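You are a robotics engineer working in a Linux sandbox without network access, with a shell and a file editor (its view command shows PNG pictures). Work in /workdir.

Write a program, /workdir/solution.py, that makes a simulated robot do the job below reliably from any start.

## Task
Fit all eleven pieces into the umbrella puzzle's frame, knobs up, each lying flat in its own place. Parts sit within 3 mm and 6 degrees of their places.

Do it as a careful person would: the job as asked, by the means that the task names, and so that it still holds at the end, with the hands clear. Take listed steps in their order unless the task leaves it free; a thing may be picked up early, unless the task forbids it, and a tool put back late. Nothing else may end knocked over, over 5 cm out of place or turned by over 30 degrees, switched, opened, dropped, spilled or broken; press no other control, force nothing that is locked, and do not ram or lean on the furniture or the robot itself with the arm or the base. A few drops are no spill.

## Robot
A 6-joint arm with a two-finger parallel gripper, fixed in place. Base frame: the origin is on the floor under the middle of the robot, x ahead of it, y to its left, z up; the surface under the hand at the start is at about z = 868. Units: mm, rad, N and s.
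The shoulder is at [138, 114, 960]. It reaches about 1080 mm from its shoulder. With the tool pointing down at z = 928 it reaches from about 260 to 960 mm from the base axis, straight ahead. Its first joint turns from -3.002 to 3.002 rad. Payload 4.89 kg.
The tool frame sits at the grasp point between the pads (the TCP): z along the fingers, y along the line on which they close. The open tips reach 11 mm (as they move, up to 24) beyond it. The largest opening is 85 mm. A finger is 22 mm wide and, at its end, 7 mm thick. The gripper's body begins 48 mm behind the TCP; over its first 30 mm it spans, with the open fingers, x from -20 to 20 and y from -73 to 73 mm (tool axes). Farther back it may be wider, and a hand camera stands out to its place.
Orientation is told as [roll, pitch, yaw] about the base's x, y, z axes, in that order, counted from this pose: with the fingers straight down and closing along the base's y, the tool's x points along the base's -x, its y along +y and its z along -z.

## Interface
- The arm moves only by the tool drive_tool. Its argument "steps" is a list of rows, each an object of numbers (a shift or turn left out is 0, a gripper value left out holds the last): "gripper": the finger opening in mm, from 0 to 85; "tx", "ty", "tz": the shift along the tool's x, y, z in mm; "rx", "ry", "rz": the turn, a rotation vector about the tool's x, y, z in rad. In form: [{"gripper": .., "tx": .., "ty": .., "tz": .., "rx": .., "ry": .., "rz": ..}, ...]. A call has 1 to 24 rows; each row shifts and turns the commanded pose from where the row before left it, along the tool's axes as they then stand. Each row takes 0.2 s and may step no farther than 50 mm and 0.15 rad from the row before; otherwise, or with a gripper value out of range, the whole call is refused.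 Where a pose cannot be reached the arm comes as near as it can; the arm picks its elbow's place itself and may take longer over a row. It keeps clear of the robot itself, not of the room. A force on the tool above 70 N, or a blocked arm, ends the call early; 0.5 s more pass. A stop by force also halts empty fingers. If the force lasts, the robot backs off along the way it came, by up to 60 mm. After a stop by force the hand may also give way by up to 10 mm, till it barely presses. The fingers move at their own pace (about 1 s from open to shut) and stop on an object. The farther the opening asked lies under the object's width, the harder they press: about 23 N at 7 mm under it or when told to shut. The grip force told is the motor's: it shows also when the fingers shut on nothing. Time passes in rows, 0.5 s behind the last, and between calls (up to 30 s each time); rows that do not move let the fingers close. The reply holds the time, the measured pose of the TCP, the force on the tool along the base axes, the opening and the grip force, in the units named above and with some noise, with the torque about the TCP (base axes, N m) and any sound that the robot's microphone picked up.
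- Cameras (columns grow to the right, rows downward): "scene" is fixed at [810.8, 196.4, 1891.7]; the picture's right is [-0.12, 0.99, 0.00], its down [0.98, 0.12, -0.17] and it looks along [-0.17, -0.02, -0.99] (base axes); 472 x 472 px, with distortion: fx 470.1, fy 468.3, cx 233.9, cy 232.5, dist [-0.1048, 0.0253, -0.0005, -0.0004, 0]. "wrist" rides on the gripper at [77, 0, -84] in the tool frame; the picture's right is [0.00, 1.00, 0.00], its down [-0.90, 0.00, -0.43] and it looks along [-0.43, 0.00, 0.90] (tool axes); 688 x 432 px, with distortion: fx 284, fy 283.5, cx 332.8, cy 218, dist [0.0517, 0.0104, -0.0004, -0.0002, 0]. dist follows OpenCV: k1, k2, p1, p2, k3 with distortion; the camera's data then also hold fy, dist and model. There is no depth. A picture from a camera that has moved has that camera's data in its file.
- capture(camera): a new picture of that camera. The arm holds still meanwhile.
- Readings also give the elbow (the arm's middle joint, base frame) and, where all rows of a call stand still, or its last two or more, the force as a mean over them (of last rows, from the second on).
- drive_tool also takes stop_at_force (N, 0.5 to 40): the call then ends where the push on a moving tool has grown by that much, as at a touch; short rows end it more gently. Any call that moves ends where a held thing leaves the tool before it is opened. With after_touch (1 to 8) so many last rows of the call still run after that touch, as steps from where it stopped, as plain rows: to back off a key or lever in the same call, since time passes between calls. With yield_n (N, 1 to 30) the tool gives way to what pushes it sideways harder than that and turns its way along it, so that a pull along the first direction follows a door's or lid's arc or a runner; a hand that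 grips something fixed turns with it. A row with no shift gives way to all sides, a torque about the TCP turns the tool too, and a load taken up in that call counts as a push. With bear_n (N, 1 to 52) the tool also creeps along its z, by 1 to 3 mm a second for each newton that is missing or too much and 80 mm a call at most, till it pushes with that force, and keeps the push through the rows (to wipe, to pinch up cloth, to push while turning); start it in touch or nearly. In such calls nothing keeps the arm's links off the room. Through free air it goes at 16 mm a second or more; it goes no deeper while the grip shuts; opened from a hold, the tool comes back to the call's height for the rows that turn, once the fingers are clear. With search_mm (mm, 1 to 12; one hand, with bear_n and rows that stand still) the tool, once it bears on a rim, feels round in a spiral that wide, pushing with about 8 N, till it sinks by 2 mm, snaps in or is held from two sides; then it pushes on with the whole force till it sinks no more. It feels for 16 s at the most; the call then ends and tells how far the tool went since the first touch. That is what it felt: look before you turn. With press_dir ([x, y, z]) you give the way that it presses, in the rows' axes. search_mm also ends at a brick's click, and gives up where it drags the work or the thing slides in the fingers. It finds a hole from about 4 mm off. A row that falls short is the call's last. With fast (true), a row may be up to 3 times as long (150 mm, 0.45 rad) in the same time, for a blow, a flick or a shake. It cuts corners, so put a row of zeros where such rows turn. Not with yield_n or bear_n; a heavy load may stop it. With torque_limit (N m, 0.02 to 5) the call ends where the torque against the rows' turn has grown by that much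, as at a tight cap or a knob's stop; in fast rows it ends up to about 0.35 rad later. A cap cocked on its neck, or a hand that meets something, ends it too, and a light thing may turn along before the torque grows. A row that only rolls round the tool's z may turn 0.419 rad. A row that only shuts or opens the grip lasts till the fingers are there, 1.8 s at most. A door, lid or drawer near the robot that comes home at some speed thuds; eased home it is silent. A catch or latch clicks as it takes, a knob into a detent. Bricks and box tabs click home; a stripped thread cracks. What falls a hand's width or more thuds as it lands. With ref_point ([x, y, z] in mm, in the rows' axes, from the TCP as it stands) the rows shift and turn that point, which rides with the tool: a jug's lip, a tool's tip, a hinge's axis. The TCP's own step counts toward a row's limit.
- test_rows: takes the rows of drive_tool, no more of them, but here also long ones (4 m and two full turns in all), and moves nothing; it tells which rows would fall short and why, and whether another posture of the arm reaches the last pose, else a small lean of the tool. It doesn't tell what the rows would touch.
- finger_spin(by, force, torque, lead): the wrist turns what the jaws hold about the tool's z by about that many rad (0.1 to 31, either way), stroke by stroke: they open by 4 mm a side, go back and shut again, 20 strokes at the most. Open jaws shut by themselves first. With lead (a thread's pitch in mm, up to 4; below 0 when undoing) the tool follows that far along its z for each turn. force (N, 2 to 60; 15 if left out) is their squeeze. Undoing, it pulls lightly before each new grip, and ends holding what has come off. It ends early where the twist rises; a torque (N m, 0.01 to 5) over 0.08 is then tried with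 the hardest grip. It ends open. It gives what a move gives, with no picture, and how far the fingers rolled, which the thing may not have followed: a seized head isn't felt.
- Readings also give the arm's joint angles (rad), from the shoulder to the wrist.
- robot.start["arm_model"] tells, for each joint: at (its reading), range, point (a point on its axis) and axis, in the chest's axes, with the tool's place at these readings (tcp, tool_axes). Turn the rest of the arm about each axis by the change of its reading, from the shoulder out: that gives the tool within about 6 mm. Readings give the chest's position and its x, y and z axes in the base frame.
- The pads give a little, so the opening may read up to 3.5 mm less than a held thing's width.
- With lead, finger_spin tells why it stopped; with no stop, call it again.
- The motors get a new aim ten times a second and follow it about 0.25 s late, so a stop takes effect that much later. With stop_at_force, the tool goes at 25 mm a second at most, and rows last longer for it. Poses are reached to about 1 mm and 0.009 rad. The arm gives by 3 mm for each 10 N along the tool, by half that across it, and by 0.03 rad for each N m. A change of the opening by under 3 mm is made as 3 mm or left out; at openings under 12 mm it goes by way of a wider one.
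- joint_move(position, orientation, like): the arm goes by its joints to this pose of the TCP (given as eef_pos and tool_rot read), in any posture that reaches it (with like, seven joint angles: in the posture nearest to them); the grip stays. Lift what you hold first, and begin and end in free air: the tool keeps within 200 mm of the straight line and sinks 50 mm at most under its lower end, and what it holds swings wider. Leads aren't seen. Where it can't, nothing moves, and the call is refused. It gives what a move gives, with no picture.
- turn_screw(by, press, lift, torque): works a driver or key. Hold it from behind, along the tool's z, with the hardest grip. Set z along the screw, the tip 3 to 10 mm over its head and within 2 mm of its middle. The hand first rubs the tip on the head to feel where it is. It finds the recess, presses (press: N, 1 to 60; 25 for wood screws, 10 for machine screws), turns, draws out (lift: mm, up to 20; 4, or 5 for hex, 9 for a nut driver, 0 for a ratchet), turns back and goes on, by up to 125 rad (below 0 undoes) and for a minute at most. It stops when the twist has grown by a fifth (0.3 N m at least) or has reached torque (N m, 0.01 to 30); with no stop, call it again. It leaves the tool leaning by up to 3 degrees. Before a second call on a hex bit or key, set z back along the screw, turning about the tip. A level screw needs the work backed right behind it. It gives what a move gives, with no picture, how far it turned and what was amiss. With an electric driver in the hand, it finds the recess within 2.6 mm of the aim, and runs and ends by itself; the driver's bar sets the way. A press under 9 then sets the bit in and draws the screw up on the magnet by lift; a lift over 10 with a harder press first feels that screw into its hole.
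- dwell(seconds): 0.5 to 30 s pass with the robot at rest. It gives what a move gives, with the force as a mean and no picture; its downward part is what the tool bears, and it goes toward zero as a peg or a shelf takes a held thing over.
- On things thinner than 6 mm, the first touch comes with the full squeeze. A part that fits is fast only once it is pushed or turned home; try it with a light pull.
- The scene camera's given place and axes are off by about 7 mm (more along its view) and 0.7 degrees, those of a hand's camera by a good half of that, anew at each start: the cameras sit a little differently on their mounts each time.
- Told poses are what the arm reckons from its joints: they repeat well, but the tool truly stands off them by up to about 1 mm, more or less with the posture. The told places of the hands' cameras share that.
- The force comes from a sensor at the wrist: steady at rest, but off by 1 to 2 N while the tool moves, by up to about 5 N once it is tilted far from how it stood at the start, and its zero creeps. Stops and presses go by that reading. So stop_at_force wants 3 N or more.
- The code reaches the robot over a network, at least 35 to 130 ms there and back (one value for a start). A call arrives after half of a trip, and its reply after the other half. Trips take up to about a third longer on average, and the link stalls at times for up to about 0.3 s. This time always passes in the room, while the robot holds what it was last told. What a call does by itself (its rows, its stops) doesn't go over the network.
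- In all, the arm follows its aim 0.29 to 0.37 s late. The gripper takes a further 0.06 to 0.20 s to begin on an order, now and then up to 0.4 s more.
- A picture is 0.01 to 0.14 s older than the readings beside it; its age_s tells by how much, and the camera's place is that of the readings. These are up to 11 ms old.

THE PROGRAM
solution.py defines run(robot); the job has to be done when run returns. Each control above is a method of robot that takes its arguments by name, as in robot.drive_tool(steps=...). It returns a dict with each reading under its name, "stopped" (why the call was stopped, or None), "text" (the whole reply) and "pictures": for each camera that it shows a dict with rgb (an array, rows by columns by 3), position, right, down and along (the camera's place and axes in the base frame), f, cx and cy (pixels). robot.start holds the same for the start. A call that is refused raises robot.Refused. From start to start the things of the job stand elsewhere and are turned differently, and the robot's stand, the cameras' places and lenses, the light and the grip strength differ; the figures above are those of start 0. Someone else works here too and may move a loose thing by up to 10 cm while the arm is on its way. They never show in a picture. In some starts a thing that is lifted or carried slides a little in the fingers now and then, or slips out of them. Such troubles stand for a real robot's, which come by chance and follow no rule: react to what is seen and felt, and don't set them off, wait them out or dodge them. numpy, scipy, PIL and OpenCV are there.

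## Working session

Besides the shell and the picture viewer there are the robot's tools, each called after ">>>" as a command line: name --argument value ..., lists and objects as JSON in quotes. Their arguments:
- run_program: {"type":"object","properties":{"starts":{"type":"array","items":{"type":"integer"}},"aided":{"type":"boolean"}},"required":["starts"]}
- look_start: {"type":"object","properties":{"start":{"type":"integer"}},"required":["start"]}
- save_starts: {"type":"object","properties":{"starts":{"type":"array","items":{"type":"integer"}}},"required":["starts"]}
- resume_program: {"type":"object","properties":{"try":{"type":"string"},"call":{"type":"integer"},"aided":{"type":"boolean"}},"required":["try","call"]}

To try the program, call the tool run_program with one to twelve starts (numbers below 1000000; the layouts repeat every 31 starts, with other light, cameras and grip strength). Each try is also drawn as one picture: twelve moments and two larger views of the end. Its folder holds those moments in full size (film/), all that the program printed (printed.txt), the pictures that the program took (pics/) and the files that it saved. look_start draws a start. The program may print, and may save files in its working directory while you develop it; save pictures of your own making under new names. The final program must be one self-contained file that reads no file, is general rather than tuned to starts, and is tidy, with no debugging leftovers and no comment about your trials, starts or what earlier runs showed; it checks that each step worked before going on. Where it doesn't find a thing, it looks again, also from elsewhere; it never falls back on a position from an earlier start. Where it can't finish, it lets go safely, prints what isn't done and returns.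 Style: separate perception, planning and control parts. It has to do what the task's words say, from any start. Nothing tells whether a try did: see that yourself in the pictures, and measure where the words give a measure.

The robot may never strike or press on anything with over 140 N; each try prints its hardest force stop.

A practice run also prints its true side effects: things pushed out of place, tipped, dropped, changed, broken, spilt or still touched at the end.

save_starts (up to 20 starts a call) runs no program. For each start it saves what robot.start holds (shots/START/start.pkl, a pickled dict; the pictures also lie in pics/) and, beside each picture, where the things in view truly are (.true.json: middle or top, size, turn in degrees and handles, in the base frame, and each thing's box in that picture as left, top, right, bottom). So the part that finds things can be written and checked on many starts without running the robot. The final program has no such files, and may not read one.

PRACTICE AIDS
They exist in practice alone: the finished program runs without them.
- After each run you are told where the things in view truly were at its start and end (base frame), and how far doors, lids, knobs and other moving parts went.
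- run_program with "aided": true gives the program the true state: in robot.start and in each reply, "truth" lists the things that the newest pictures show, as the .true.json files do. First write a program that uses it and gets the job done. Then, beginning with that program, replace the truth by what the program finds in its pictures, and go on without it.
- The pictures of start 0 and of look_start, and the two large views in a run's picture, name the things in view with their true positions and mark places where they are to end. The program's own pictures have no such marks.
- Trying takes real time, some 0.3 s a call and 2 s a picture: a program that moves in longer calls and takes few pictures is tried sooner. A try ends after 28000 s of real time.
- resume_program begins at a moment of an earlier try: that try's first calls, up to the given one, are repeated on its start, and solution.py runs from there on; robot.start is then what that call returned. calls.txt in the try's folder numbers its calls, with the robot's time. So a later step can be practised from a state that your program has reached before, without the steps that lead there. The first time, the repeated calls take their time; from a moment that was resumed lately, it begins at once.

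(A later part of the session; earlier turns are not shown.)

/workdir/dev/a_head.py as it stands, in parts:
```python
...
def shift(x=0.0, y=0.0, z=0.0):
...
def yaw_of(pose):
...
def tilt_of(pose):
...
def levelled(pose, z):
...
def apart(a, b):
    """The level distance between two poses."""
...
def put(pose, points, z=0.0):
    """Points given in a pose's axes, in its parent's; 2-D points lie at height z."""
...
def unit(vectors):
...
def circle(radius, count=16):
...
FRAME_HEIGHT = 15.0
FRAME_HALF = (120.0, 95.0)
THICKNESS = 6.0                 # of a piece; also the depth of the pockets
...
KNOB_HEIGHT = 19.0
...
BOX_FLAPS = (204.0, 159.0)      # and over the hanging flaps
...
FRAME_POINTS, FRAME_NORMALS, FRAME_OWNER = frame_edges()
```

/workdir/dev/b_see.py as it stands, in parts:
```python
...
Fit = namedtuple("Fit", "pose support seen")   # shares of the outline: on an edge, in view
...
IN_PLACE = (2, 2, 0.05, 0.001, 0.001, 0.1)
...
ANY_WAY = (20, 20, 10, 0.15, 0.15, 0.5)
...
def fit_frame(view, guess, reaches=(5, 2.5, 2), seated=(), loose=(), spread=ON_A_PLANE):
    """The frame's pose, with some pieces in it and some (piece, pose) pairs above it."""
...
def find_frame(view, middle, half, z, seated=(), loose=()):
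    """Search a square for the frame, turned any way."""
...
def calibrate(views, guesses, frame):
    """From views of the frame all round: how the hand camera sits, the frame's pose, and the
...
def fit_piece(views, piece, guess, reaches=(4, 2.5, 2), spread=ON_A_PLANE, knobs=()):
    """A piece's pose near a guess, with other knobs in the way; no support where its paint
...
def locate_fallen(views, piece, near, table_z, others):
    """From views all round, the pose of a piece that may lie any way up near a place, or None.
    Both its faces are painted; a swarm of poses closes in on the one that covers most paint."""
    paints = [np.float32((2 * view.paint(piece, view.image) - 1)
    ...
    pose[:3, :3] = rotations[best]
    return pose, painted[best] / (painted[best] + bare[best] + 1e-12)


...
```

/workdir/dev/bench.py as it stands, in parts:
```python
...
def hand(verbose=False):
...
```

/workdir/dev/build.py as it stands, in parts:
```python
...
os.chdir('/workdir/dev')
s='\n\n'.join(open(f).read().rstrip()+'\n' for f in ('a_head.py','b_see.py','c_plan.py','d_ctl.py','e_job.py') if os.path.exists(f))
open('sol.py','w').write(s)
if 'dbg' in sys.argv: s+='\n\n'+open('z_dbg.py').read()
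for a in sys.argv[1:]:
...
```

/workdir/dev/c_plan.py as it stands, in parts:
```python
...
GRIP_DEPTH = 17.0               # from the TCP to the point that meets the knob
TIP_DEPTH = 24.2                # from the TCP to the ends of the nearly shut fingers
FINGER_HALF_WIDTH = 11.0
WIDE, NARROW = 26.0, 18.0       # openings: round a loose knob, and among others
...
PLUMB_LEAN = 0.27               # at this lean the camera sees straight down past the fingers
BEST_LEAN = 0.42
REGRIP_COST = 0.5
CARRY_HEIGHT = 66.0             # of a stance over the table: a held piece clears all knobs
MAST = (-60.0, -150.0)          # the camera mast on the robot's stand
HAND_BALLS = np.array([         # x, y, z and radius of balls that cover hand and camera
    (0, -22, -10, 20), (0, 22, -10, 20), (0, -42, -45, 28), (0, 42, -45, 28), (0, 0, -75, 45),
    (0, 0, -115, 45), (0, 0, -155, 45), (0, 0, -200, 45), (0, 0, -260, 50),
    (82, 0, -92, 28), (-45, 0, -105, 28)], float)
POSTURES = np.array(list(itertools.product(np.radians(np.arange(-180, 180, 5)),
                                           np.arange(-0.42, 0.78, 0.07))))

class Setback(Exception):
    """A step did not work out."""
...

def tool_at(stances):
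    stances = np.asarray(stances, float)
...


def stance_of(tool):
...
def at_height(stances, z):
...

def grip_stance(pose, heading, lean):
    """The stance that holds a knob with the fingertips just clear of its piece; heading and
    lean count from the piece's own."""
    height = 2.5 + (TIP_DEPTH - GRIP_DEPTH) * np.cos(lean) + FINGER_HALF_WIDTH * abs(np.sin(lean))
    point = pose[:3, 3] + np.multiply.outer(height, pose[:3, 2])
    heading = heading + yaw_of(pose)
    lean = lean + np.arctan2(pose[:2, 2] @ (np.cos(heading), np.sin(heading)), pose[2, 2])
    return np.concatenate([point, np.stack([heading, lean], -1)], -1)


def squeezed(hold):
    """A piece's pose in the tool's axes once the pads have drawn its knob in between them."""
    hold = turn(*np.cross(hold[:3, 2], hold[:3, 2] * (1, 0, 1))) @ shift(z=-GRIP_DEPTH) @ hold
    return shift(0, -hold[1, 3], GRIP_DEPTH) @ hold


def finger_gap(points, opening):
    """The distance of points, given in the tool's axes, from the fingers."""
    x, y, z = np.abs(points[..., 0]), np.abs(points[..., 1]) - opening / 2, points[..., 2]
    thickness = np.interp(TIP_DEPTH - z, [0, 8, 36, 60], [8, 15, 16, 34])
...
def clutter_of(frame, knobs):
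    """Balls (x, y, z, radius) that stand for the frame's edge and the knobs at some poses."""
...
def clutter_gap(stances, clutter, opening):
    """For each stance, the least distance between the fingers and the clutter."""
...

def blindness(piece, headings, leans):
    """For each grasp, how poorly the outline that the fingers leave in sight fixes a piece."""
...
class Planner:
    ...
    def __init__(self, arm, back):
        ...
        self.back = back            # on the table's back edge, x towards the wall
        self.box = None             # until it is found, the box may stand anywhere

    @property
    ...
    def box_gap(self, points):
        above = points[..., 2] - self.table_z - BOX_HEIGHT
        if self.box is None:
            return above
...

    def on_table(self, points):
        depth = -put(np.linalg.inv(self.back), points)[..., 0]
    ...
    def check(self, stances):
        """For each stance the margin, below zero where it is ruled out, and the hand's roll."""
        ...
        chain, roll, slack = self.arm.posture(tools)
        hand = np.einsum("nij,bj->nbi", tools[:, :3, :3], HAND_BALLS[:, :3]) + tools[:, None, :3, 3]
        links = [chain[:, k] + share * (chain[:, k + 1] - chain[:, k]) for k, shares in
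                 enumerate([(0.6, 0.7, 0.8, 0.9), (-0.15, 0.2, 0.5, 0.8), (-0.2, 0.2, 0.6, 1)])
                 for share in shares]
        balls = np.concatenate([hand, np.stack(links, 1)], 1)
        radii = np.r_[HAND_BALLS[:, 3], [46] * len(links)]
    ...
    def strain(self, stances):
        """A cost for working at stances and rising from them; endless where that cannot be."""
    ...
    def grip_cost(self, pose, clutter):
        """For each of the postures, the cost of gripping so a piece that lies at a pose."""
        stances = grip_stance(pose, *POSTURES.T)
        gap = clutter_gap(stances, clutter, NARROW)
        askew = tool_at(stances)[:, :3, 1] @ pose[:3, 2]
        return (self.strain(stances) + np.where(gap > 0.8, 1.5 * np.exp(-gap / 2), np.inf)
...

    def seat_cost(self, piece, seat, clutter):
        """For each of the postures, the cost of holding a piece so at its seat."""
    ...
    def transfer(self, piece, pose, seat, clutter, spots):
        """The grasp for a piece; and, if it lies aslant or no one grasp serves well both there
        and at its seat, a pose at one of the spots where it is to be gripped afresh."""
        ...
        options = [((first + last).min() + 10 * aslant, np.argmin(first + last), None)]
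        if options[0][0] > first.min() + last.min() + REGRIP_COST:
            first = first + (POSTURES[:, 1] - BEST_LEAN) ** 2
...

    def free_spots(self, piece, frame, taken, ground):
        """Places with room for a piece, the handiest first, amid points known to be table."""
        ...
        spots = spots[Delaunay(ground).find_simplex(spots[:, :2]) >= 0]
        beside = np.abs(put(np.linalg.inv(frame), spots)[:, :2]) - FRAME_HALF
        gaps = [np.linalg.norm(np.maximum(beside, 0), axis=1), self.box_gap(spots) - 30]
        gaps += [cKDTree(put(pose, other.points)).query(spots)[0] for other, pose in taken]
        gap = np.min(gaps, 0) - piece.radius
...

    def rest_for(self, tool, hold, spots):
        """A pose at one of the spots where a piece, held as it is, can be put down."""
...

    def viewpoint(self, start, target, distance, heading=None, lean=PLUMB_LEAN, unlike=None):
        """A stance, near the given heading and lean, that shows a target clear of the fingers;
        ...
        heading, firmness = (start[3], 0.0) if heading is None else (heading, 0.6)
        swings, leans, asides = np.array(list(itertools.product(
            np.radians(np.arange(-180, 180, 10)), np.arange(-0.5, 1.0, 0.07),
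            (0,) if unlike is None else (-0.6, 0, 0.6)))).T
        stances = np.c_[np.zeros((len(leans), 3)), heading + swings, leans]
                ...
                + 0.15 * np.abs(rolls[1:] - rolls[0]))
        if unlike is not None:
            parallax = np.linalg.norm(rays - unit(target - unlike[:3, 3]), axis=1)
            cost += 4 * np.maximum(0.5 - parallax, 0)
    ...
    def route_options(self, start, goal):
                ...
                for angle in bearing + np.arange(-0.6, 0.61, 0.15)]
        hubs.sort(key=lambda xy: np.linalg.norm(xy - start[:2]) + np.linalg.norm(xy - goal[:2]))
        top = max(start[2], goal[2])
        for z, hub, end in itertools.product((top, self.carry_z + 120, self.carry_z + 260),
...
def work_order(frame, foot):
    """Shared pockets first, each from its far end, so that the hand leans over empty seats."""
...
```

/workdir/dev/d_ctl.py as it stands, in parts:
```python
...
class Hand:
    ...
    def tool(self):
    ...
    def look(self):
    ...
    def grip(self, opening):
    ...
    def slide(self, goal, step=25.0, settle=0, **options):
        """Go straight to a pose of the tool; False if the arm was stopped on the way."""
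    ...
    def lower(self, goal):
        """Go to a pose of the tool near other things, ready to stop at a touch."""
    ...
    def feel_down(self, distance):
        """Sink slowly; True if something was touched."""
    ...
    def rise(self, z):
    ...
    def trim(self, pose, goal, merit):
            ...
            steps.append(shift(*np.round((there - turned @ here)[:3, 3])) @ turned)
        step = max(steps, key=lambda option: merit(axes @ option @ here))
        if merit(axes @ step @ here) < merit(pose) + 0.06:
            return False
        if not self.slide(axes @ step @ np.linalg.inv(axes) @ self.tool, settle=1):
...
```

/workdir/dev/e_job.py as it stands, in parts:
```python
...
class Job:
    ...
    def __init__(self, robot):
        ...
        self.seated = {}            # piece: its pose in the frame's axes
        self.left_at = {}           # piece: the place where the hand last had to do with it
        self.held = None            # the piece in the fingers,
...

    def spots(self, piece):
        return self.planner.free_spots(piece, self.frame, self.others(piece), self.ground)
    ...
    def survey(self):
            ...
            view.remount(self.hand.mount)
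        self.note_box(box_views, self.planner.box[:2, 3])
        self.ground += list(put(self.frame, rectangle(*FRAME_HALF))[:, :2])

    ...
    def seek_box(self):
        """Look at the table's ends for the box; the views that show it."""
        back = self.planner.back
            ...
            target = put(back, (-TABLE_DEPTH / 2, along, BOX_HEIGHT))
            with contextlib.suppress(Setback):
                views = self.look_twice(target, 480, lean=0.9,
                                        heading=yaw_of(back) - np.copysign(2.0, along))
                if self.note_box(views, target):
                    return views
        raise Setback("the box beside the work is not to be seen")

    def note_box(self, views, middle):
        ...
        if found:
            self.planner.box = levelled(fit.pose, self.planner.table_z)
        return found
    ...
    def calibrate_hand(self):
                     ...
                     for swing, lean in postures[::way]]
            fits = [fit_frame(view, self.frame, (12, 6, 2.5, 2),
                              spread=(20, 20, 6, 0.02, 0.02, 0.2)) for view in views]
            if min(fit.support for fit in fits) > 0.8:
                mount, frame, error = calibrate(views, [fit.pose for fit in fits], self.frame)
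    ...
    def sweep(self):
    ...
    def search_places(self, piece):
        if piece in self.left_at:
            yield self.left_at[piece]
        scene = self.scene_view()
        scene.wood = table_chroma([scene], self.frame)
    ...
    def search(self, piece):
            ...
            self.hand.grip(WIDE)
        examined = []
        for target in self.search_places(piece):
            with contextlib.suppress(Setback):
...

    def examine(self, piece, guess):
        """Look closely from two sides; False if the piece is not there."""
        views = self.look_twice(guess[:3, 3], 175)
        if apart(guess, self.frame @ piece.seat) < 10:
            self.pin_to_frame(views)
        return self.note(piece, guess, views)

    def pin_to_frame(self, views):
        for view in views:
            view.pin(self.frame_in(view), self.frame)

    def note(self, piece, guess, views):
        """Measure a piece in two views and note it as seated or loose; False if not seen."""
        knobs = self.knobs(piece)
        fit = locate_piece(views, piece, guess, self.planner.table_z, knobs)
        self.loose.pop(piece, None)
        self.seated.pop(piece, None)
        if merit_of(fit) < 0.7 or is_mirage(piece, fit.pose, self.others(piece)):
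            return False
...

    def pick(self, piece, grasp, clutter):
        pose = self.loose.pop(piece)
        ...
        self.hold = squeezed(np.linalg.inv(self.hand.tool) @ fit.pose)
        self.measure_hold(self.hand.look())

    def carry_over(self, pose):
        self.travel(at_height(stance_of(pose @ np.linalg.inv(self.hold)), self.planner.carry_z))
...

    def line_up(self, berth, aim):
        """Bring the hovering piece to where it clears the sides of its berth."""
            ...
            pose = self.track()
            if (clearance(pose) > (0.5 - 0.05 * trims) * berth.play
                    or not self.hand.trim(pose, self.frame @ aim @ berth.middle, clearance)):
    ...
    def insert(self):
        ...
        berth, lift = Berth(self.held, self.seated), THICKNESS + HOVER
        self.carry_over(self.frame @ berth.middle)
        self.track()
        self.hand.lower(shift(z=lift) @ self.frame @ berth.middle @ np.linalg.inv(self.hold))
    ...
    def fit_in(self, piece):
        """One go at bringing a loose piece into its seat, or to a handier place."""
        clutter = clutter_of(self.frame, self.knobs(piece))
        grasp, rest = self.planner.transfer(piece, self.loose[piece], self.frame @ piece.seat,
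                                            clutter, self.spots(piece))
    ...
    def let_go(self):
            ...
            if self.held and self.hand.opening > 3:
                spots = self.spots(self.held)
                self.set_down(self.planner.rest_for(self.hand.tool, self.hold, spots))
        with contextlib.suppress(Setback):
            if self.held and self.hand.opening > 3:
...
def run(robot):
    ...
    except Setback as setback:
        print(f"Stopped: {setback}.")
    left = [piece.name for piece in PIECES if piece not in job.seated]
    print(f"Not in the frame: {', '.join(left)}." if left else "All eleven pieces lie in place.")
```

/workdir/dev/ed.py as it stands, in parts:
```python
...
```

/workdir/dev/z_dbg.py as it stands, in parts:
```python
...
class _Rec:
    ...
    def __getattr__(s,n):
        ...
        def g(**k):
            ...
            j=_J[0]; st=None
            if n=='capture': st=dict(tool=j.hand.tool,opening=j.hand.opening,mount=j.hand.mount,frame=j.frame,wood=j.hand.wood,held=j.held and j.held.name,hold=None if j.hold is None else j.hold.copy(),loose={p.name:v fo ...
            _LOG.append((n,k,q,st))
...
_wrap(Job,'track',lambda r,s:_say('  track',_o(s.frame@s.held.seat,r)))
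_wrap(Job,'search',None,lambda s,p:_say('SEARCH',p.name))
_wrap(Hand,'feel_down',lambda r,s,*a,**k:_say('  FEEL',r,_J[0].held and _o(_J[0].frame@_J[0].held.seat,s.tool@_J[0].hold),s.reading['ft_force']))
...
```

View /tmp/m.png

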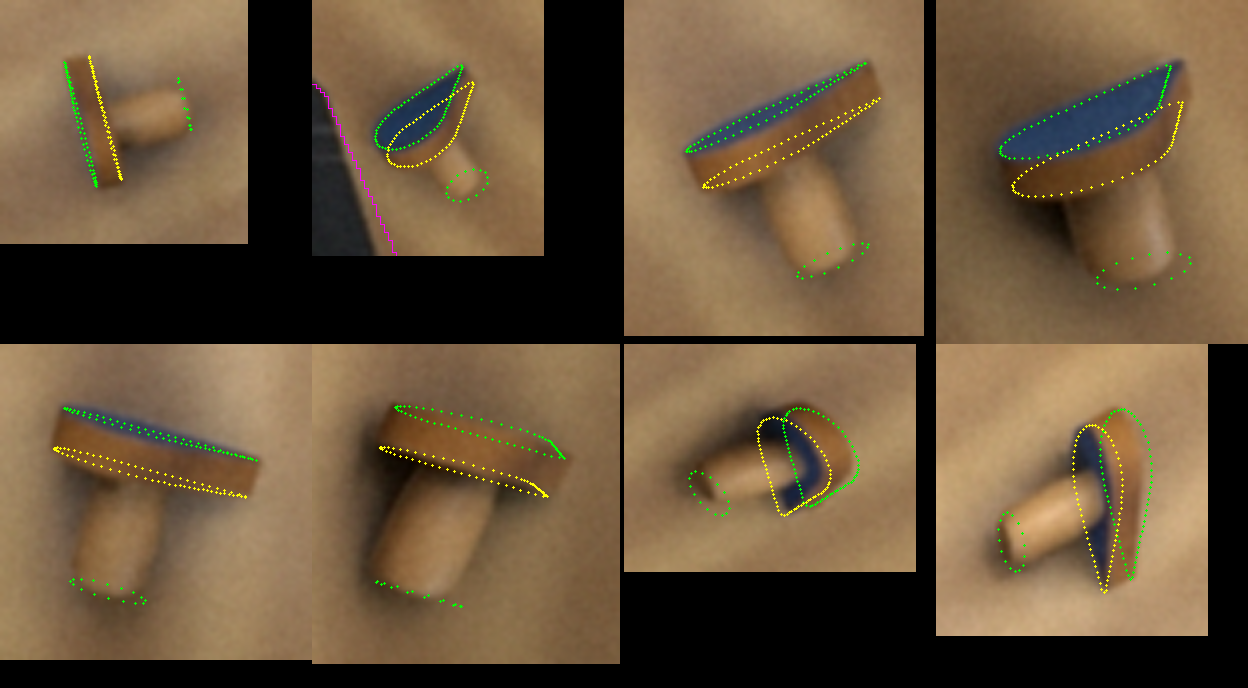

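```bash
cd /workdir/dev && cat > /tmp/e.py <<'E'
from ed import sub
sub('b_see.py',[
('''the pose of a piece that may lie any way up near a place, or None.
    Both its faces''','''the fit of a piece that may lie any way up near a place. Both
    its faces'''),
('''    return pose, painted[best] / (painted[best] + bare[best] + 1e-12)
''','''    return Fit(pose, painted[best] / (painted[best] + bare[best] + 1e-12), 1.0)
'''),
])
sub('c_plan.py',[
('''BEST_LEAN = 0.42
''','''BEST_LEAN = 0.42
LEANS = (-0.42, 1.0)            # as far as the hand can lean close to the table
'''),
('np.arange(-0.42, 0.78, 0.07)','np.arange(LEANS[0], 0.78, 0.07)'),
(('def grip_stance(','def squeezed('),'''def grip_stance(pose, heading, lean):
    """The stance that holds a level piece's knob with the fingertips just clear of its face;
    the heading counts from the piece's own."""
    height = 2.5 + (TIP_DEPTH - GRIP_DEPTH) * np.cos(lean) + FINGER_HALF_WIDTH * abs(np.sin(lean))
    point = pose[:3, 3] + np.multiply.outer(height, pose[:3, 2])
    return np.concatenate([point, np.stack([heading + yaw_of(pose), lean], -1)], -1)


def rest_stance(piece, hold, rest):
    """The stance that puts a held piece down at a level pose, or on its edge there if the hand
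    cannot lean far enough for that."""
    stance = stance_of(rest @ np.linalg.inv(hold))
    stance[4] = np.clip(stance[4], *LEANS)
    underside = put(tool_at(stance) @ hold, piece.outline, -THICKNESS)
    stance[2] += rest[2, 3] - THICKNESS - underside[:, 2].min()
    return stance


'''),
('''def blindness(''','''def hand_balls(tools):
    return np.einsum("nij,bj->nbi", tools[:, :3, :3], HAND_BALLS[:, :3]) + tools[:, None, :3, 3]


def body_gap(stances, clutter):
    """For each stance, the least distance between the clutter and the hand behind its fingers."""
    spans = np.linalg.norm(hand_balls(tool_at(stances))[:, 2:, None] - clutter[:, :3], axis=-1)
    return (spans - HAND_BALLS[2:, 3:] - clutter[:, 3]).min((1, 2))


def crowding(gap):
    """A cost for working with a gap; endless where it is too small."""
    return np.where(gap > 0.8, 1.5 * np.exp(-gap / 2), np.inf)


def blindness('''),
('''        self.box = None             # until it is found, the box may stand anywhere
''','''        self.boxes = None           # their poses; until looked for, one may stand anywhere
'''),
(('''        if self.box is None:''','''    def on_table('''),'''        if self.boxes is None:
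            return above
        gap = np.full(above.shape, np.inf)
        for box in self.boxes:
            gap = np.minimum(gap, np.hypot(beside(box, BOX_FLAPS, points), np.maximum(above, 0)))
        return gap

'''),
('''def tool_at(''','''def beside(pose, half_sizes, points):
    """The level distance of points from a rectangle at a pose."""
    outside = np.abs(put(np.linalg.inv(pose), points)[..., :2]) - half_sizes
    return np.linalg.norm(np.maximum(outside, 0), axis=-1)


def tool_at('''),
('''        beside = np.abs(put(np.linalg.inv(frame), spots)[:, :2]) - FRAME_HALF
        gaps = [np.linalg.norm(np.maximum(beside, 0), axis=1), self.box_gap(spots) - 30]
''','''        gaps = [beside(frame, FRAME_HALF, spots), self.box_gap(spots) - 30]
'''),
('''        hand = np.einsum("nij,bj->nbi", tools[:, :3, :3], HAND_BALLS[:, :3]) + tools[:, None, :3, 3]
''',''),
('np.concatenate([hand, np.stack(links, 1)], 1)','np.concatenate([hand_balls(tools), np.stack(links, 1)], 1)'),
(('''        gap = clutter_gap(stances, clutter, NARROW)
        askew''','''    def seat_cost('''),'''        return self.strain(stances) + crowding(clutter_gap(stances, clutter, NARROW))

'''),
(('''        """The grasp for a piece; and''','''        if options[0][0] >'''),'''        """The grasp for a level piece; and, if no one grasp serves well both where it lies and
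        at its seat, a pose at one of the spots where it is to be gripped afresh."""
        first, last = self.grip_cost(pose, clutter), self.seat_cost(piece, seat, clutter)
        options = [((first + last).min(), np.argmin(first + last), None)]
'''),
('''    def free_spots(''','''    def righting_stance(self, piece, pose, frame, clutter):
        """A stance that holds the knob of a piece lying aslant or on its side, and from which
        the hand can turn it upright, or nearly."""
        headings, leans = POSTURES.T
        knob = put(pose, (0, 0, 0.7 * KNOB_HEIGHT))
        centred = np.c_[np.tile(knob, (len(POSTURES), 1)), POSTURES]
        axes = tool_at(centred)[:, :3, :3]
        upright = leans - np.arctan2(pose[:2, 2] @ (np.cos(headings), np.sin(headings)), pose[2, 2])
        effort = (self.strain(centred) + 30 * (axes[:, :, 1] @ pose[:3, 2]) ** 2
                  + 3 * np.abs(upright - np.clip(upright, *LEANS)) + 0.3 * np.abs(upright - 0.2))
        low = put(pose, piece.outline, -THICKNESS / 2)[:, 2].min()
        floors = self.table_z + np.array([0, FRAME_HEIGHT - THICKNESS, FRAME_HEIGHT])
        floor = floors[np.argmin(np.abs(floors + 1 - low))]
        faces = np.vstack([put(pose, piece.points[::2]), put(pose, piece.dots),
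                           put(frame, FRAME_POINTS)])
        clutter = np.vstack([clutter, np.c_[faces, np.zeros(len(faces))]])
        clutter = clutter[np.linalg.norm(clutter[:, :3] - knob, axis=1) < 70]
        options = []
        for aside, depth in itertools.product(range(-6, 7, 2), (1.5, 2.5, 3.5, 5, 7)):
            stances = centred.copy()
            stances[:, :3] += axes @ (aside, 0, depth + GRIP_DEPTH - TIP_DEPTH)
            tips = (stances[:, 2] - (TIP_DEPTH - GRIP_DEPTH) * np.cos(leans)
                    - FINGER_HALF_WIDTH * np.abs(np.sin(leans)))
            gap = np.where(tips > floor, clutter_gap(stances, clutter, NARROW), 0)
            cost = effort + crowding(gap) + 4 / depth + 0.01 * aside ** 2
            options.append((cost.min(), stances[np.argmin(cost)]))
        cost, stance = min(options, key=lambda option: option[0])
        if cost > 10:
            raise Setback("no grasp reaches its knob")
        return stance

    def free_spots('''),
(('''    def rest_for(''','''    def viewpoint('''),'''    def rest_for(self, piece, hold, tool, spots, clutter):
        """A pose at one of the spots where a piece, held as it is, can be put down."""
        rests = self.rests(tool @ hold, spots[:40])
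        if rests:
            stances = np.array([rest_stance(piece, hold, rest) for rest, _ in rests])
            cost = (self.strain(stances) + crowding(body_gap(stances, clutter))
                    + [bother for _, bother in rests])
            if np.isfinite(cost.min()):
                return rests[np.argmin(cost)][0]
        raise Setback("there is no room to put it down")

'''),
(('''    def viewpoint(''','''        swings, leans, asides'''),'''    def viewpoint(self, start, target, distance, heading=None, lean=PLUMB_LEAN, ray=None,
                  unlike=None):
        """A stance, near the given heading and lean, that shows a target clear of the fingers;
        if so asked, along a given ray or from another direction than the camera pose unlike."""
        heading, firmness = (start[3], 0.0) if heading is None else (heading, 0.6)
'''),
('(0,) if unlike is None else','(0,) if unlike is None and ray is None else'),
('''        if unlike is not None:
''','''        if ray is not None:
            cost += 6 * np.linalg.norm(rays - ray, axis=1)
        if unlike is not None:
'''),
('''        hubs.sort(key=lambda xy: np.linalg.norm(xy - start[:2]) + np.linalg.norm(xy - goal[:2]))
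''','''        hubs.sort(key=lambda xy: (not self.on_table(np.r_[xy, self.carry_z]),
                                  np.linalg.norm(xy - start[:2]) + np.linalg.norm(xy - goal[:2])))
'''),
])
sub('d_ctl.py',[
('''        step = max(steps, key=lambda option: merit(axes @ option @ here))
''','''        step = max(steps, key=lambda option: merit(axes @ option @ here)
                   - 0.1 * np.linalg.norm(option[:2, 3]))
'''),
])
sub('e_job.py',[
('''        self.note_box(box_views, self.planner.box[:2, 3])
''','''        for box in self.planner.boxes:
            self.note_box(box_views, box[:2, 3])
'''),
('''        raise Setback("the box beside the work is not to be seen")
''','''        self.planner.boxes = []
        return []
'''),
('for the box; the views that show it.','for a box; the views that show it, if there is one.'),
('self.planner.box = levelled(fit.pose, self.planner.table_z)','self.planner.boxes = [levelled(fit.pose, self.planner.table_z)]'),
('''            fits = [fit_frame(view, self.frame, (12, 6, 2.5, 2),
                              spread=(20, 20, 6, 0.02, 0.02, 0.2)) for view in views]
''','''            fits = [find_frame(view, self.frame[:2, 3], 190, self.frame[2, 3]) for view in views]
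            fits = [fit_frame(view, fit.pose, spread=ANY_WAY) for view, fit in zip(views, fits)]
'''),
('''        if piece in self.left_at:
            yield self.left_at[piece]
''',''),
('''        examined = []
''','''        with contextlib.suppress(Setback):
            if piece in self.left_at and self.examine(piece, self.left_at[piece]):
                return True
        examined = []
'''),
(('''    def examine(''','''    def pin_to_frame('''),'''    def examine(self, piece, guess):
        """Look closely from two sides, and if need be from all round; False if the piece is not
        there."""
        views = self.look_twice(guess[:3, 3], 175)
        if apart(guess, self.frame @ piece.seat) < 10:
            self.pin_to_frame(views)
        if self.note(piece, guess, views):
            return True
        views += [self.look_at(guess[:3, 3], 220, ray=unit(np.r_[way, -1])) for way in circle(1, 4)]
        fit = locate_fallen(views, piece, guess[:3, 3], self.planner.table_z, self.others(piece))
        if fit.support < 0.6:
            return False
        if tilt_of(fit.pose) < 0.6:
            return self.note(piece, fit.pose, self.look_twice(fit.pose[:3, 3], 175))
        self.loose[piece] = fit.pose
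        return True

'''),
('''        self.left_at = {}           # piece: the place where''','''        self.left_at = {}           # piece: a pose where'''),
(('''    def pick(''','''    def line_up('''),'''    def approach(self, piece, stance, way, clutter):
        """Bring the open fingers to where they can come down to a stance, against a way."""
        self.left_at[piece] = levelled(self.loose.pop(piece), self.planner.table_z + THICKNESS)
        opening = WIDE if clutter_gap(stance[None], clutter, WIDE)[0] > 2 else NARROW
        height = max(self.planner.carry_z - stance[2], 35)
        self.travel(stance + np.r_[height * np.array(way) / way[2], 0, 0])
        if abs(self.hand.opening - opening) > 2:
            self.hand.grip(opening)

    def seize(self, piece, pose):
        self.hand.grip(0.0)
        self.check_grip()
        self.held, self.first_hold = piece, None
        self.hold = squeezed(np.linalg.inv(self.hand.tool) @ pose)

    def pick(self, piece, grasp, clutter):
        pose = self.loose[piece]
        self.approach(piece, grip_stance(pose, *grasp), (0, 0, 1), clutter)
        fit = fit_piece([self.hand.look()], piece, pose, (6, 3, 2.5, 2), (20, 20, *IN_PLACE[2:]),
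                        self.knobs(piece))
        if fit.support < 0.7:
            raise Setback("it is not where it was")
        self.hand.lower(tool_at(grip_stance(fit.pose, *grasp)))
        self.seize(piece, fit.pose)

    def right(self, piece, clutter):
        """Take up a piece that lies aslant or on its side, and stand it on a free place."""
        pose = self.loose[piece]
        stance = self.planner.righting_stance(piece, pose, self.frame, clutter)
        self.approach(piece, stance, -tool_at(stance)[:3, 2], clutter)
        self.hand.lower(shift(z=2) @ tool_at(stance))
        self.hand.feel_down(self.hand.stance[2] - stance[2])
        self.seize(piece, pose)
        self.set_aside()

    def carry_over(self, stance):
        self.travel(at_height(stance, self.planner.carry_z))
        self.check_grip()

    def release(self):
        if self.held:
            self.left_at[self.held] = levelled(self.hand.tool @ self.hold,
                                               self.planner.table_z + THICKNESS)
        self.held = None
        if self.hand.opening < NARROW - 2:
            self.hand.grip(NARROW)
        self.hand.rise(self.planner.carry_z)

    def set_down(self, rest):
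        stance = rest_stance(self.held, self.hold, rest)
        self.carry_over(stance)
        if self.hand.slide(shift(z=10) @ tool_at(stance), 3.5, stop_at_force=4.0):
            self.hand.feel_down(13)
        pose = self.hand.tool @ self.hold
        if tilt_of(pose) < 0.1:
            self.loose[self.held] = levelled(pose, rest[2, 3])
        self.release()

    def set_aside(self):
        self.set_down(self.planner.rest_for(self.held, self.hold, self.hand.tool,
                                            self.spots(self.held), self.clutter(self.held)))

'''),
('''    def spots(self''','''    def clutter(self, piece):
        return clutter_of(self.frame, self.knobs(piece))

    def spots(self'''),
('(0.5 - 0.05 * trims)','(0.4 - 0.07 * trims)'),
('''        self.carry_over(self.frame @ berth.middle)
''','''        self.measure_hold(self.hand.look())
        self.carry_over(stance_of(self.frame @ berth.middle @ np.linalg.inv(self.hold)))
'''),
('''        clutter = clutter_of(self.frame, self.knobs(piece))
        grasp''','''        clutter = self.clutter(piece)
        if tilt_of(self.loose[piece]) > 0.05:
            self.right(piece, clutter)
            return
        grasp'''),
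('''                spots = self.spots(self.held)
                self.set_down(self.planner.rest_for(self.hand.tool, self.hold, spots))
''','''                self.set_aside()
'''),
('''        print(f"Stopped: {setback}.")
''','''        print(f"Stopped: {setback}.")
'''),
])
sub('z_dbg.py',[('box=j.planner and j.planner.box','box=j.planner and j.planner.boxes'),
("_wrap(Job,'search'","""_wrap(_G,'locate_fallen',lambda r,v,p,*a:_say('  FALLEN',p.name,'%.2f'%r.support,_p(r.pose)))
_wrap(Planner,'righting_stance',lambda r,s,p,P,*a:_say('PICK',p.name,'RIGHT',_f(r),'knob',_f(put(np.linalg.inv(tool_at(r))@P,(0,0,13.3)))))
_wrap(Job,'search'""")])
E
PYTHONPATH=. python3 /tmp/e.py && python3 build.py && cat > w11.py <<'E'
from shots import *
import time
R=Run(14,8)
vs=[R.view(i) for i in R.wrist[3:8]]; F=vs[0].st['frame']
t=time.time()
fits = [find_frame(view, F[:2, 3], 190, F[2, 3]) for view in vs]; print([round(f.support,2) for f in fits])
fits = [fit_frame(view, fit.pose, spread=ANY_WAY) for view, fit in zip(vs, fits)]; print([round(f.support,2) for f in fits])
m,f,e=calibrate(vs,[f.pose for f in fits],F); print(o(np.eye(4),m),f[:3,3],e,time.time()-t)
E
python3 w11.py
cat > x4.py <<'E'
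def _run(robot):
    j=Job(robot); j.survey(); j.sweep(); h=j.hand
    rng=np.random.default_rng(int(abs(robot.start['eef_pos'][1])*10))
    for piece in work_order(j.frame,j.arm.foot):
      for rep in range(1):
        try:
            cl=j.clutter(piece)
            c=j.planner.grip_cost(j.loose[piece],cl)+rng.random(len(POSTURES))+3*abs(POSTURES[:,1]+.2)
            j.pick(piece,POSTURES[np.argmin(c)],cl)
            for _ in range(200):
                xy=put(j.frame,rng.uniform(-1,1,2)*(170,140)); st=np.r_[xy[:2],j.planner.carry_z,rng.uniform(-3,3),rng.uniform(.1,1.1)]
                if j.planner.check(st[None])[0][0]>10: break
            j.travel(st); _say('DROP',piece.name,_p(h.tool@j.hold)); j.release()
            j.left_at[piece]=shift(*rng.normal(0,20,2))@j.left_at[piece]
            h.grip(WIDE); v=j.look_at(j.left_at[piece][:3,3],250)
            sz=np.ptp(piece.outline,axis=0)
            _say('TRUE',[(t['centre'],t['tilt']) for t in _LOG[-1][2]['truth'] if 'piece' in t['name'] and abs(sz-t['size'][:2]).max()<1.6])
        except Setback as e: j.let_go()
      j.work_on(piece)
    j.inspect(); print(len(j.seated))
E
python3 build.py dbg x4.py
```

```text
[np.float64(0.98), np.float64(0.99), np.float64(0.99), np.float64(0.97), np.float64(0.99)]
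[np.float64(0.98), np.float64(0.99), np.float64(0.99), np.float64(0.97), np.float64(0.98)]
[ 4.75  2.65  1.63 -0.01  0.33  0.  ] [785.44 124.74 883.37] 0.014116746931850992 4.185139894485474
```

>>> run_program --starts '[8,5,12,3]' --aided true

```text
start 8: the program ran to its end; ended at 1338 s after 810 calls; force stops 0; side effects: none; picture: runs/015_start8/film.png
truly, at the start (base frame, mm): puzzle frame middle [785.0, 125.0, 875.0], turned -90.0 degrees; canopy piece middle [676.0, -41.0, 880.0], turned -91.0 degrees; canopy piece middle [804.0, 329.0, 880.0], turned -76.0 degrees; canopy piece middle [669.0, 308.0, 880.0], turned -34.0 degrees; canopy piece middle [583.0, 333.0, 880.0], turned -152.0 degrees; canopy piece middle [951.0, 346.0, 880.0], turned -125.0 degrees; handle piece middle [1000.0, 40.0, 880.0], turned -158.0 degrees; cloud piece middle [629.0, 170.0, 880.0], turned 75.0 degrees; cloud piece middle [586.0, -26.0, 880.0], turned 74.0 degrees; large raindrop piece middle [801.0, -118.0, 880.0], turned 16.0 degrees; medium raindrop piece middle [712.0, 389.0, 880.0], turned -83.0 degrees; small raindrop piece middle [613.0, -170.0, 880.0], turned 156.0 degrees
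truly, at the end (base frame, mm): puzzle frame middle [785.0, 125.0, 875.0], turned -90.0 degrees; canopy piece middle [830.0, 203.0, 889.0], turned -91.0 degrees; canopy piece middle [827.0, 184.0, 889.0], turned -91.0 degrees; canopy piece middle [825.0, 151.0, 893.0], turned -94.0 degrees; canopy piece middle [830.0, 122.0, 889.0], turned -91.0 degrees; canopy piece middle [644.0, 310.0, 880.0], turned -90.0 degrees; handle piece middle [747.0, 175.0, 889.0], turned -90.0 degrees; cloud piece middle [733.0, 88.0, 889.0], turned -90.0 degrees; cloud piece middle [730.0, 44.0, 889.0], turned -90.0 degrees; large raindrop piece middle [835.0, 39.0, 889.0], turned -90.0 degrees; medium raindrop piece middle [778.0, 54.0, 889.0], turned -90.0 degrees; small raindrop piece middle [756.0, 213.0, 889.0], turned -88.0 degrees
truly, parts that move: first bench drawer slides from 0 (shut) to 360 (open) mm: 0 at the start, 0 to 0 on the way, 0 at the end; second bench drawer slides from 0 (shut) to 360 (open) mm: 0 at the start, 0 to 0 on the way, 0 at the end
orange panel: the hand met something on its way down
purple panel: it does not go in
purple panel: it does not go in
purple panel: it does not go in
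purple panel: it does not go in
purple panel: it does not go in
purple panel: it does not go in
purple panel: it does not go in
purple panel: it does not go in
8

start 5: the program ran to its end; ended at 862 s after 516 calls; force stops 0; side effects: none; picture: runs/015_start5/film.png
truly, at the start (base frame, mm): puzzle frame middle [748.0, 30.0, 875.0], turned -2.0 degrees; canopy piece middle [660.0, -186.0, 880.0], turned 161.0 degrees; canopy piece middle [539.0, 79.0, 880.0], turned 152.0 degrees; canopy piece middle [640.0, 196.0, 880.0], turned -176.0 degrees; canopy piece middle [515.0, 221.0, 880.0], turned -152.0 degrees; canopy piece middle [833.0, 206.0, 880.0], turned -108.0 degrees; handle piece middle [837.0, -207.0, 880.0], turned 60.0 degrees; cloud piece middle [537.0, -30.0, 880.0], turned -36.0 degrees; cloud piece middle [541.0, -132.0, 880.0], turned 61.0 degrees; large raindrop piece middle [630.0, -307.0, 880.0], turned 123.0 degrees; medium raindrop piece middle [746.0, 204.0, 880.0], turned -4.0 degrees; small raindrop piece middle [744.0, -227.0, 880.0], turned -105.0 degrees
truly, at the end (base frame, mm): puzzle frame middle [748.0, 30.0, 875.0], turned -2.0 degrees; canopy piece middle [673.0, 78.0, 889.0], turned -2.0 degrees; canopy piece middle [689.0, 74.0, 889.0], turned -2.0 degrees; canopy piece middle [718.0, 70.0, 889.0], turned -2.0 degrees; canopy piece middle [746.0, 73.0, 889.0], turned -2.0 degrees; canopy piece middle [763.0, 74.0, 889.0], turned -3.0 degrees; handle piece middle [697.0, -8.0, 889.0], turned -2.0 degrees; cloud piece middle [783.0, -24.0, 889.0], turned -1.0 degrees; cloud piece middle [827.0, -28.0, 889.0], turned -1.0 degrees; large raindrop piece middle [836.0, 77.0, 889.0], turned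 -1.0 degrees; medium raindrop piece middle [819.0, 20.0, 889.0], turned -1.0 degrees; small raindrop piece middle [659.0, 4.0, 889.0], turned -1.0 degrees
purple panel: it has slipped out of the fingers
11

start 12: the program ran to its end; ended at 1055 s after 606 calls; force stops 0; side effects: none; picture: runs/015_start12/film.png
truly, at the start (base frame, mm): puzzle frame middle [781.0, 10.0, 875.0], turned -179.0 degrees; canopy piece middle [736.0, -162.0, 880.0], turned 73.0 degrees; canopy piece middle [1020.0, 71.0, 880.0], turned 112.0 degrees; canopy piece middle [689.0, -266.0, 880.0], turned -175.0 degrees; canopy piece middle [665.0, 175.0, 880.0], turned -98.0 degrees; canopy piece middle [585.0, 99.0, 880.0], turned -101.0 degrees; handle piece middle [846.0, -191.0, 880.0], turned 179.0 degrees; cloud piece middle [793.0, 216.0, 880.0], turned -13.0 degrees; cloud piece middle [606.0, -192.0, 880.0], turned 133.0 degrees; large raindrop piece middle [620.0, -65.0, 880.0], turned 17.0 degrees; medium raindrop piece middle [897.0, 179.0, 880.0], turned 157.0 degrees; small raindrop piece middle [559.0, -125.0, 880.0], turned 135.0 degrees
truly, at the end (base frame, mm): puzzle frame middle [781.0, 10.0, 875.0], turned -179.0 degrees; canopy piece middle [860.0, -33.0, 889.0], turned -178.0 degrees; canopy piece middle [633.0, -34.0, 881.0], turned -151.0 degrees; canopy piece middle [814.0, -28.0, 889.0], turned -179.0 degrees; canopy piece middle [786.0, -32.0, 889.0], turned -178.0 degrees; canopy piece middle [769.0, -36.0, 889.0], turned -179.0 degrees; handle piece middle [831.0, 50.0, 889.0], turned -179.0 degrees; cloud piece middle [743.0, 62.0, 889.0], turned -180.0 degrees; cloud piece middle [699.0, 63.0, 889.0], turned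 -179.0 degrees; large raindrop piece middle [620.0, -65.0, 880.0], turned 16.0 degrees; medium raindrop piece middle [710.0, 15.0, 889.0], turned -179.0 degrees; small raindrop piece middle [868.0, 40.0, 889.0], turned -179.0 degrees
truly, parts that move: first bench drawer slides from 0 (shut) to 360 (open) mm: 0 at the start, 0 to 0 on the way, 0 at the end
orange panel: no grasp reaches its knob
orange panel: no grasp reaches its knob
orange panel: no grasp reaches its knob
orange panel: no grasp reaches its knob
orange panel: no grasp reaches its knob
orange panel: no grasp reaches its knob
orange panel: no grasp reaches its knob
orange panel: no grasp reaches its knob
large raindrop: it is not where it was
large raindrop: it is not where it was
large raindrop: it is not where it was
large raindrop: it is not where it was
large raindrop: it is not where it was
large raindrop: it is not where it was
large raindrop: it is not where it was
large raindrop: it is not where it was
9

start 3: the program ran to its end; ended at 969 s after 543 calls; force stops 0; side effects: none; picture: runs/015_start3/film.png
truly, at the start (base frame, mm): puzzle frame middle [820.0, 100.0, 875.0], turned 0.0 degrees; canopy piece middle [698.0, -83.0, 880.0], turned 99.0 degrees; canopy piece middle [975.0, 295.0, 880.0], turned -160.0 degrees; canopy piece middle [599.0, 27.0, 880.0], turned 108.0 degrees; canopy piece middle [618.0, 250.0, 880.0], turned 4.0 degrees; canopy piece middle [747.0, 277.0, 880.0], turned -149.0 degrees; handle piece middle [922.0, -79.0, 880.0], turned 21.0 degrees; cloud piece middle [641.0, 118.0, 880.0], turned -175.0 degrees; cloud piece middle [570.0, -103.0, 880.0], turned -81.0 degrees; large raindrop piece middle [720.0, -177.0, 880.0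], turned -81.0 degrees; medium raindrop piece middle [643.0, 339.0, 880.0], turned 69.0 degrees; small raindrop piece middle [604.0, -216.0, 880.0], turned 121.0 degrees
truly, at the end (base frame, mm): puzzle frame middle [820.0, 100.0, 875.0], turned 0.0 degrees; canopy piece middle [743.0, 145.0, 889.0], turned 0.0 degrees; canopy piece middle [760.0, 143.0, 889.0], turned 0.0 degrees; canopy piece middle [789.0, 139.0, 889.0], turned -1.0 degrees; canopy piece middle [817.0, 142.0, 889.0], turned 0.0 degrees; canopy piece middle [834.0, 144.0, 889.0], turned 0.0 degrees; handle piece middle [770.0, 61.0, 889.0], turned 0.0 degrees; cloud piece middle [856.0, 47.0, 889.0], turned 0.0 degrees; cloud piece middle [901.0, 44.0, 889.0], turned 0.0 degrees; large raindrop piece middle [906.0, 150.0, 889.0], turned -1.0 degrees; medium raindrop piece middle [891.0, 92.0, 889.0], turned 0.0 degrees; small raindrop piece middle [627.0, -92.0, 877.0], turned -127.0 degrees
small raindrop: it is not to be seen
10
```

```bash
cd /workdir/runs && for s in 8 5 12 3; do echo == $s; grep -E "DROP|TRUE" 015_start$s/trace.txt | sed -E 's/.*DROP (...)[^(]*\(.* t([0-9]+).*/\1 \2>/; s/.*TRUE//; s/\[\(\[[0-9., -]*, ([0-9]+).0\], /\1:/; s/\(\[[0-9., -]*, ([0-9]+).0\], /\1:/;s/[])]//g' | tr '\n' ' '; echo; grep -E "FALLEN|RIGHT" 015_start$s/trace.txt | cut -c1-120 | head -14; done
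```

```text
== 8
red 28>  888:26, 880:0 ora 48>  876:116, 880:0 yel 34>  886:33 gre 48>  889:0, 895:0 pur 46>  889:0, 897:2 han 36>  896:3 whi 32>  891:22 lar 48>  880:0 med 46>  880:0 sma 55>  895:0 
 45 PICK red panel RIGHT [847.53 -18.65 894.72 1.57 -0.07] knob [-2.00 0.00 17.20]
100   FALLEN orange panel 0.61 (653.0 106.7 882.8 y-178.0 t86.6)
100 PICK orange panel RIGHT [636.00 106.53 882.14 0.00 -0.42] knob [-4.00 -0.00 17.20]
115   FALLEN orange panel 0.92 (648.3 104.8 881.5 y6.2 t118.7)
115 PICK orange panel RIGHT [633.21 105.85 878.90 -0.09 -0.35] knob [-2.00 0.00 21.70]
167 PICK yellow panel RIGHT [728.87 -25.50 892.58 -2.36 0.56] knob [-0.00 0.00 17.20]
575 PICK handle RIGHT [797.05 156.52 904.46 0.00 0.00] knob [-0.00 -0.00 17.20]
618 PICK white cloud RIGHT [743.79 -9.01 899.14 1.57 -0.21] knob [0.00 -0.00 17.20]
== 5
pur 19>  880:0, 880:0 gre 50>  880:0, 895:0 yel 58>  888:16 ora 32>  891:116, 889:0 red 32>  880:0, 889:0 han 52>  880:0 gre 21>  880:0 whi 48>  880:0 lar 48>  895:0 med 33>  889:36 sma 68>  880:0 
138 PICK yellow panel RIGHT [698.75 158.66 894.42 2.18 0.28] knob [0.00 -0.00 17.20]
199   FALLEN orange panel 0.75 (739.6 29.5 897.7 y96.3 t117.4)
199 PICK orange panel RIGHT [740.24 14.40 894.18 1.66 -0.42] knob [-2.00 0.00 20.70]
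441 PICK medium raindrop RIGHT [695.84 146.12 893.74 1.57 0.63] knob [0.00 0.00 17.20]
== 12
red 51>  892:20, 880:0 ora 63>  880:130, 880:0 yel 45>  890:21 gre 50>  880:130, 891:116 pur 49>  889:0, 885:17 han 42>  895:0 whi 72>  880:0 gre 39>  895:0 med 34>  895:0 sma 35>  895:0 
 45 PICK red panel RIGHT [651.06 91.58 900.85 0.00 -0.35] knob [0.00 0.00 17.20]
102   FALLEN orange panel 0.99 (626.1 -40.3 882.9 y19.7 t134.7)
117 PICK yellow panel RIGHT [658.62 -108.10 896.30 1.57 -0.35] knob [-0.00 -0.00 17.20]
170   FALLEN green panel 0.95 (852.4 11.3 895.5 y2.4 t115.5)
170 PICK green panel RIGHT [868.73 14.65 892.60 -2.97 -0.21] knob [-4.00 -0.00 20.70]
242 PICK purple panel RIGHT [595.49 -87.51 890.37 0.44 -0.28] knob [0.00 0.00 17.20]
388   FALLEN large raindrop 0.82 (621.9 -71.1 873.0 y20.1 t2.4)
407   FALLEN large raindrop 0.81 (620.8 -71.1 873.5 y26.1 t0.8)
425   FALLEN large raindrop 0.82 (621.3 -71.3 873.1 y21.1 t2.3)
443   FALLEN large raindrop 0.82 (621.1 -71.3 873.0 y20.7 t2.3)
461   FALLEN large raindrop 0.82 (621.3 -71.4 873.0 y23.2 t1.3)
479   FALLEN large raindrop 0.81 (620.8 -71.3 873.4 y25.9 t1.7)
497   FALLEN large raindrop 0.81 (620.8 -71.1 873.3 y25.4 t1.6)
515   FALLEN large raindrop 0.81 (621.1 -71.2 873.4 y26.4 t1.5)
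== 3
pur 24>  880:0, 895:0 gre 68>  880:0, 876:117 yel 54>  880:0 ora 87>  880:0, 889:0 red 45>  887:31, 889:0 han 34>  888:23 gre 65>  880:0 whi 73>  890:23 lar 41>  878:115 med 45>  880:0 sma 66>  877:98 
 94   FALLEN green panel 0.72 (814.8 -45.8 879.9 y-163.4 t112.4)
 94 PICK green panel RIGHT [805.57 -56.61 879.07 0.87 -0.42] knob [0.00 -0.00 21.70]
216 PICK red panel RIGHT [676.14 35.22 891.48 0.09 -0.42] knob [0.00 -0.00 17.20]
264 PICK handle RIGHT [952.19 127.18 900.45 0.00 -0.14] knob [4.00 -0.00 17.20]
354 PICK white cloud RIGHT [965.52 134.81 896.65 2.88 0.21] knob [-2.00 -0.00 19.20]
410   FALLEN large raindrop 0.83 (791.3 260.1 878.2 y-36.9 t118.5)
410 PICK large raindrop RIGHT [807.51 252.37 876.13 2.79 -0.07] knob [-6.00 -0.00 21.70]
514   FALLEN small raindrop 0.51 (620.0 -122.1 868.7 y-93.9 t42.3)
```

```bash
cd /workdir/runs && grep -vE "  fit|track|trim|hold" 015_start8/trace.txt | sed -n '/DROP orange/,/does not go/p' | cut -c1-140 | head -60
```

```text
 84 DROP orange panel (693.3 123.9 927.5 y36.3 t48.7)
 88 TRUE [([643.0, 107.0, 876.0], 116), ([583.0, 333.0, 880.0], 0)]
 88 SEARCH orange panel
 92   LOCATE orange panel 0.27 0.91 [-45.42 11.99 -0.64 -0.22 -18.73 -28.49] (649.6 99.6 873.7 y7.6 t18.5)
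100   FALLEN orange panel 0.61 (653.0 106.7 882.8 y-178.0 t86.6)
100 PICK orange panel RIGHT [636.00 106.53 882.14 0.00 -0.42] knob [-4.00 -0.00 17.20]
102 SETBACK the hand met something on its way down
103 SEARCH orange panel
107   LOCATE orange panel 0.37 0.90 [-6.58 -1.58 10.40 -3.19 -30.82 -1.44] (659.5 108.5 884.7 y-179.5 t31.0)
115   FALLEN orange panel 0.92 (648.3 104.8 881.5 y6.2 t118.7)
115 PICK orange panel RIGHT [633.21 105.85 878.90 -0.09 -0.35] knob [-2.00 0.00 21.70]
118   FEEL False None [-0.4, 1.9, -0.5]
119 SETDOWN
123   FEEL True [100.11 -213.23 0.35 28.42 -36.01 89.67] [-0.6, -4.1, 1.3]
125 SEARCH orange panel
130   LOCATE orange panel 0.99 1.00 [-1.63 1.13 -0.25 0.56 0.88 -2.75] (610.7 84.5 874.1 y1.4 t1.0)
130 PICK orange panel [-0.17 0.42] t 273.2
134   seat [-0.14 0.04 0.00 0.00 0.00 -0.14] play 0.53
145   FEEL True [0.28 0.29 0.21 0.27 -0.58 0.09] [-0.2, 0.6, -1.1]
151   LOCATE orange panel 1.00 1.00 [0.15 0.09 0.17 -0.23 0.03 0.70] (825.8 183.3 883.5 y-89.2 t0.2)
151   SEATED orange panel [0.15 0.12 0.00 0.00 0.00 0.69]
151 PICK yellow panel [1.75 -0.21] t 303.4
159 DROP yellow panel (732.0 -15.2 925.6 y-153.5 t34.6)
163 TRUE [([731.0, -24.0, 886.0], 33)]
163 SEARCH yellow panel
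167   LOCATE yellow panel 0.95 0.91 [7.66 8.96 6.97 -8.26 32.20 6.22] (734.2 -20.4 881.3 y-147.1 t33.2)
167 PICK yellow panel RIGHT [728.87 -25.50 892.58 -2.36 0.56] knob [-0.00 0.00 17.20]
170   FEEL False None [-1.1, 2.9, -2.2]
171 SETDOWN
175   FEEL True [71.48 -202.46 -8.61 0.06 0.02 -56.86] [0.2, -0.4, 0.1]
177 PICK yellow panel [-0.17 0.35] t 360.7
182   seat [0.06 0.02 0.00 0.00 0.00 0.20] play 0.52
191   FEEL True [-0.49 -0.27 0.07 0.05 -0.14 0.30] [0.0, 0.4, -0.6]
197   LOCATE yellow panel 1.00 1.00 [-0.21 -0.31 0.17 -0.22 -0.16 0.76] (823.5 156.7 883.4 y-89.2 t0.2)
197   SEATED yellow panel [-0.20 -0.28 0.00 0.00 0.00 0.77]
197 PICK green panel [-3.05 -0.21] t 390.1
204 DROP green panel (702.2 38.5 926.4 y-171.7 t48.0)
208 TRUE [([827.0, 185.0, 889.0], 0), ([706.0, 37.0, 895.0], 0)]
208 SEARCH green panel
212   LOCATE green panel 0.99 1.00 [32.00 10.83 14.83 -0.37 -0.28 -4.34] (707.5 39.2 889.2 y-176.0 t0.5)
212 PICK green panel [0.35 0.42] t 416.1
216   seat [-0.09 0.01 0.00 0.00 0.00 0.10] play 0.54
225   FEEL True [0.02 -0.00 0.05 -0.68 0.28 0.35] [-0.2, 0.2, -0.2]
231   LOCATE green panel 1.00 1.00 [0.33 0.01 0.12 0.07 -0.51 0.98] (825.7 129.5 883.4 y-89.0 t0.5)
231   SEATED green panel [0.34 0.01 0.00 0.00 0.00 0.97]
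231 PICK purple panel [2.62 -0.35] t 447.6
238 DROP purple panel (771.6 157.9 925.6 y178.3 t46.8)
242 TRUE [([830.0, 203.0, 889.0], 0), ([777.0, 161.0, 897.0], 2)]
242 SEARCH purple panel
246   LOCATE purple panel 0.96 0.96 [2.79 -10.49 16.12 -0.29 2.15 16.27] (772.1 163.0 890.4 y-165.4 t2.2)
246 PICK purple panel [0.26 0.42] t 472.4
250   seat [0.16 -0.04 0.00 0.00 0.00 0.18] play 0.32
259   FEEL True [0.25 -0.02 8.26 -0.64 -0.34 0.66] [0.0, -0.9, 0.5]
259 SETBACK it does not go in
```

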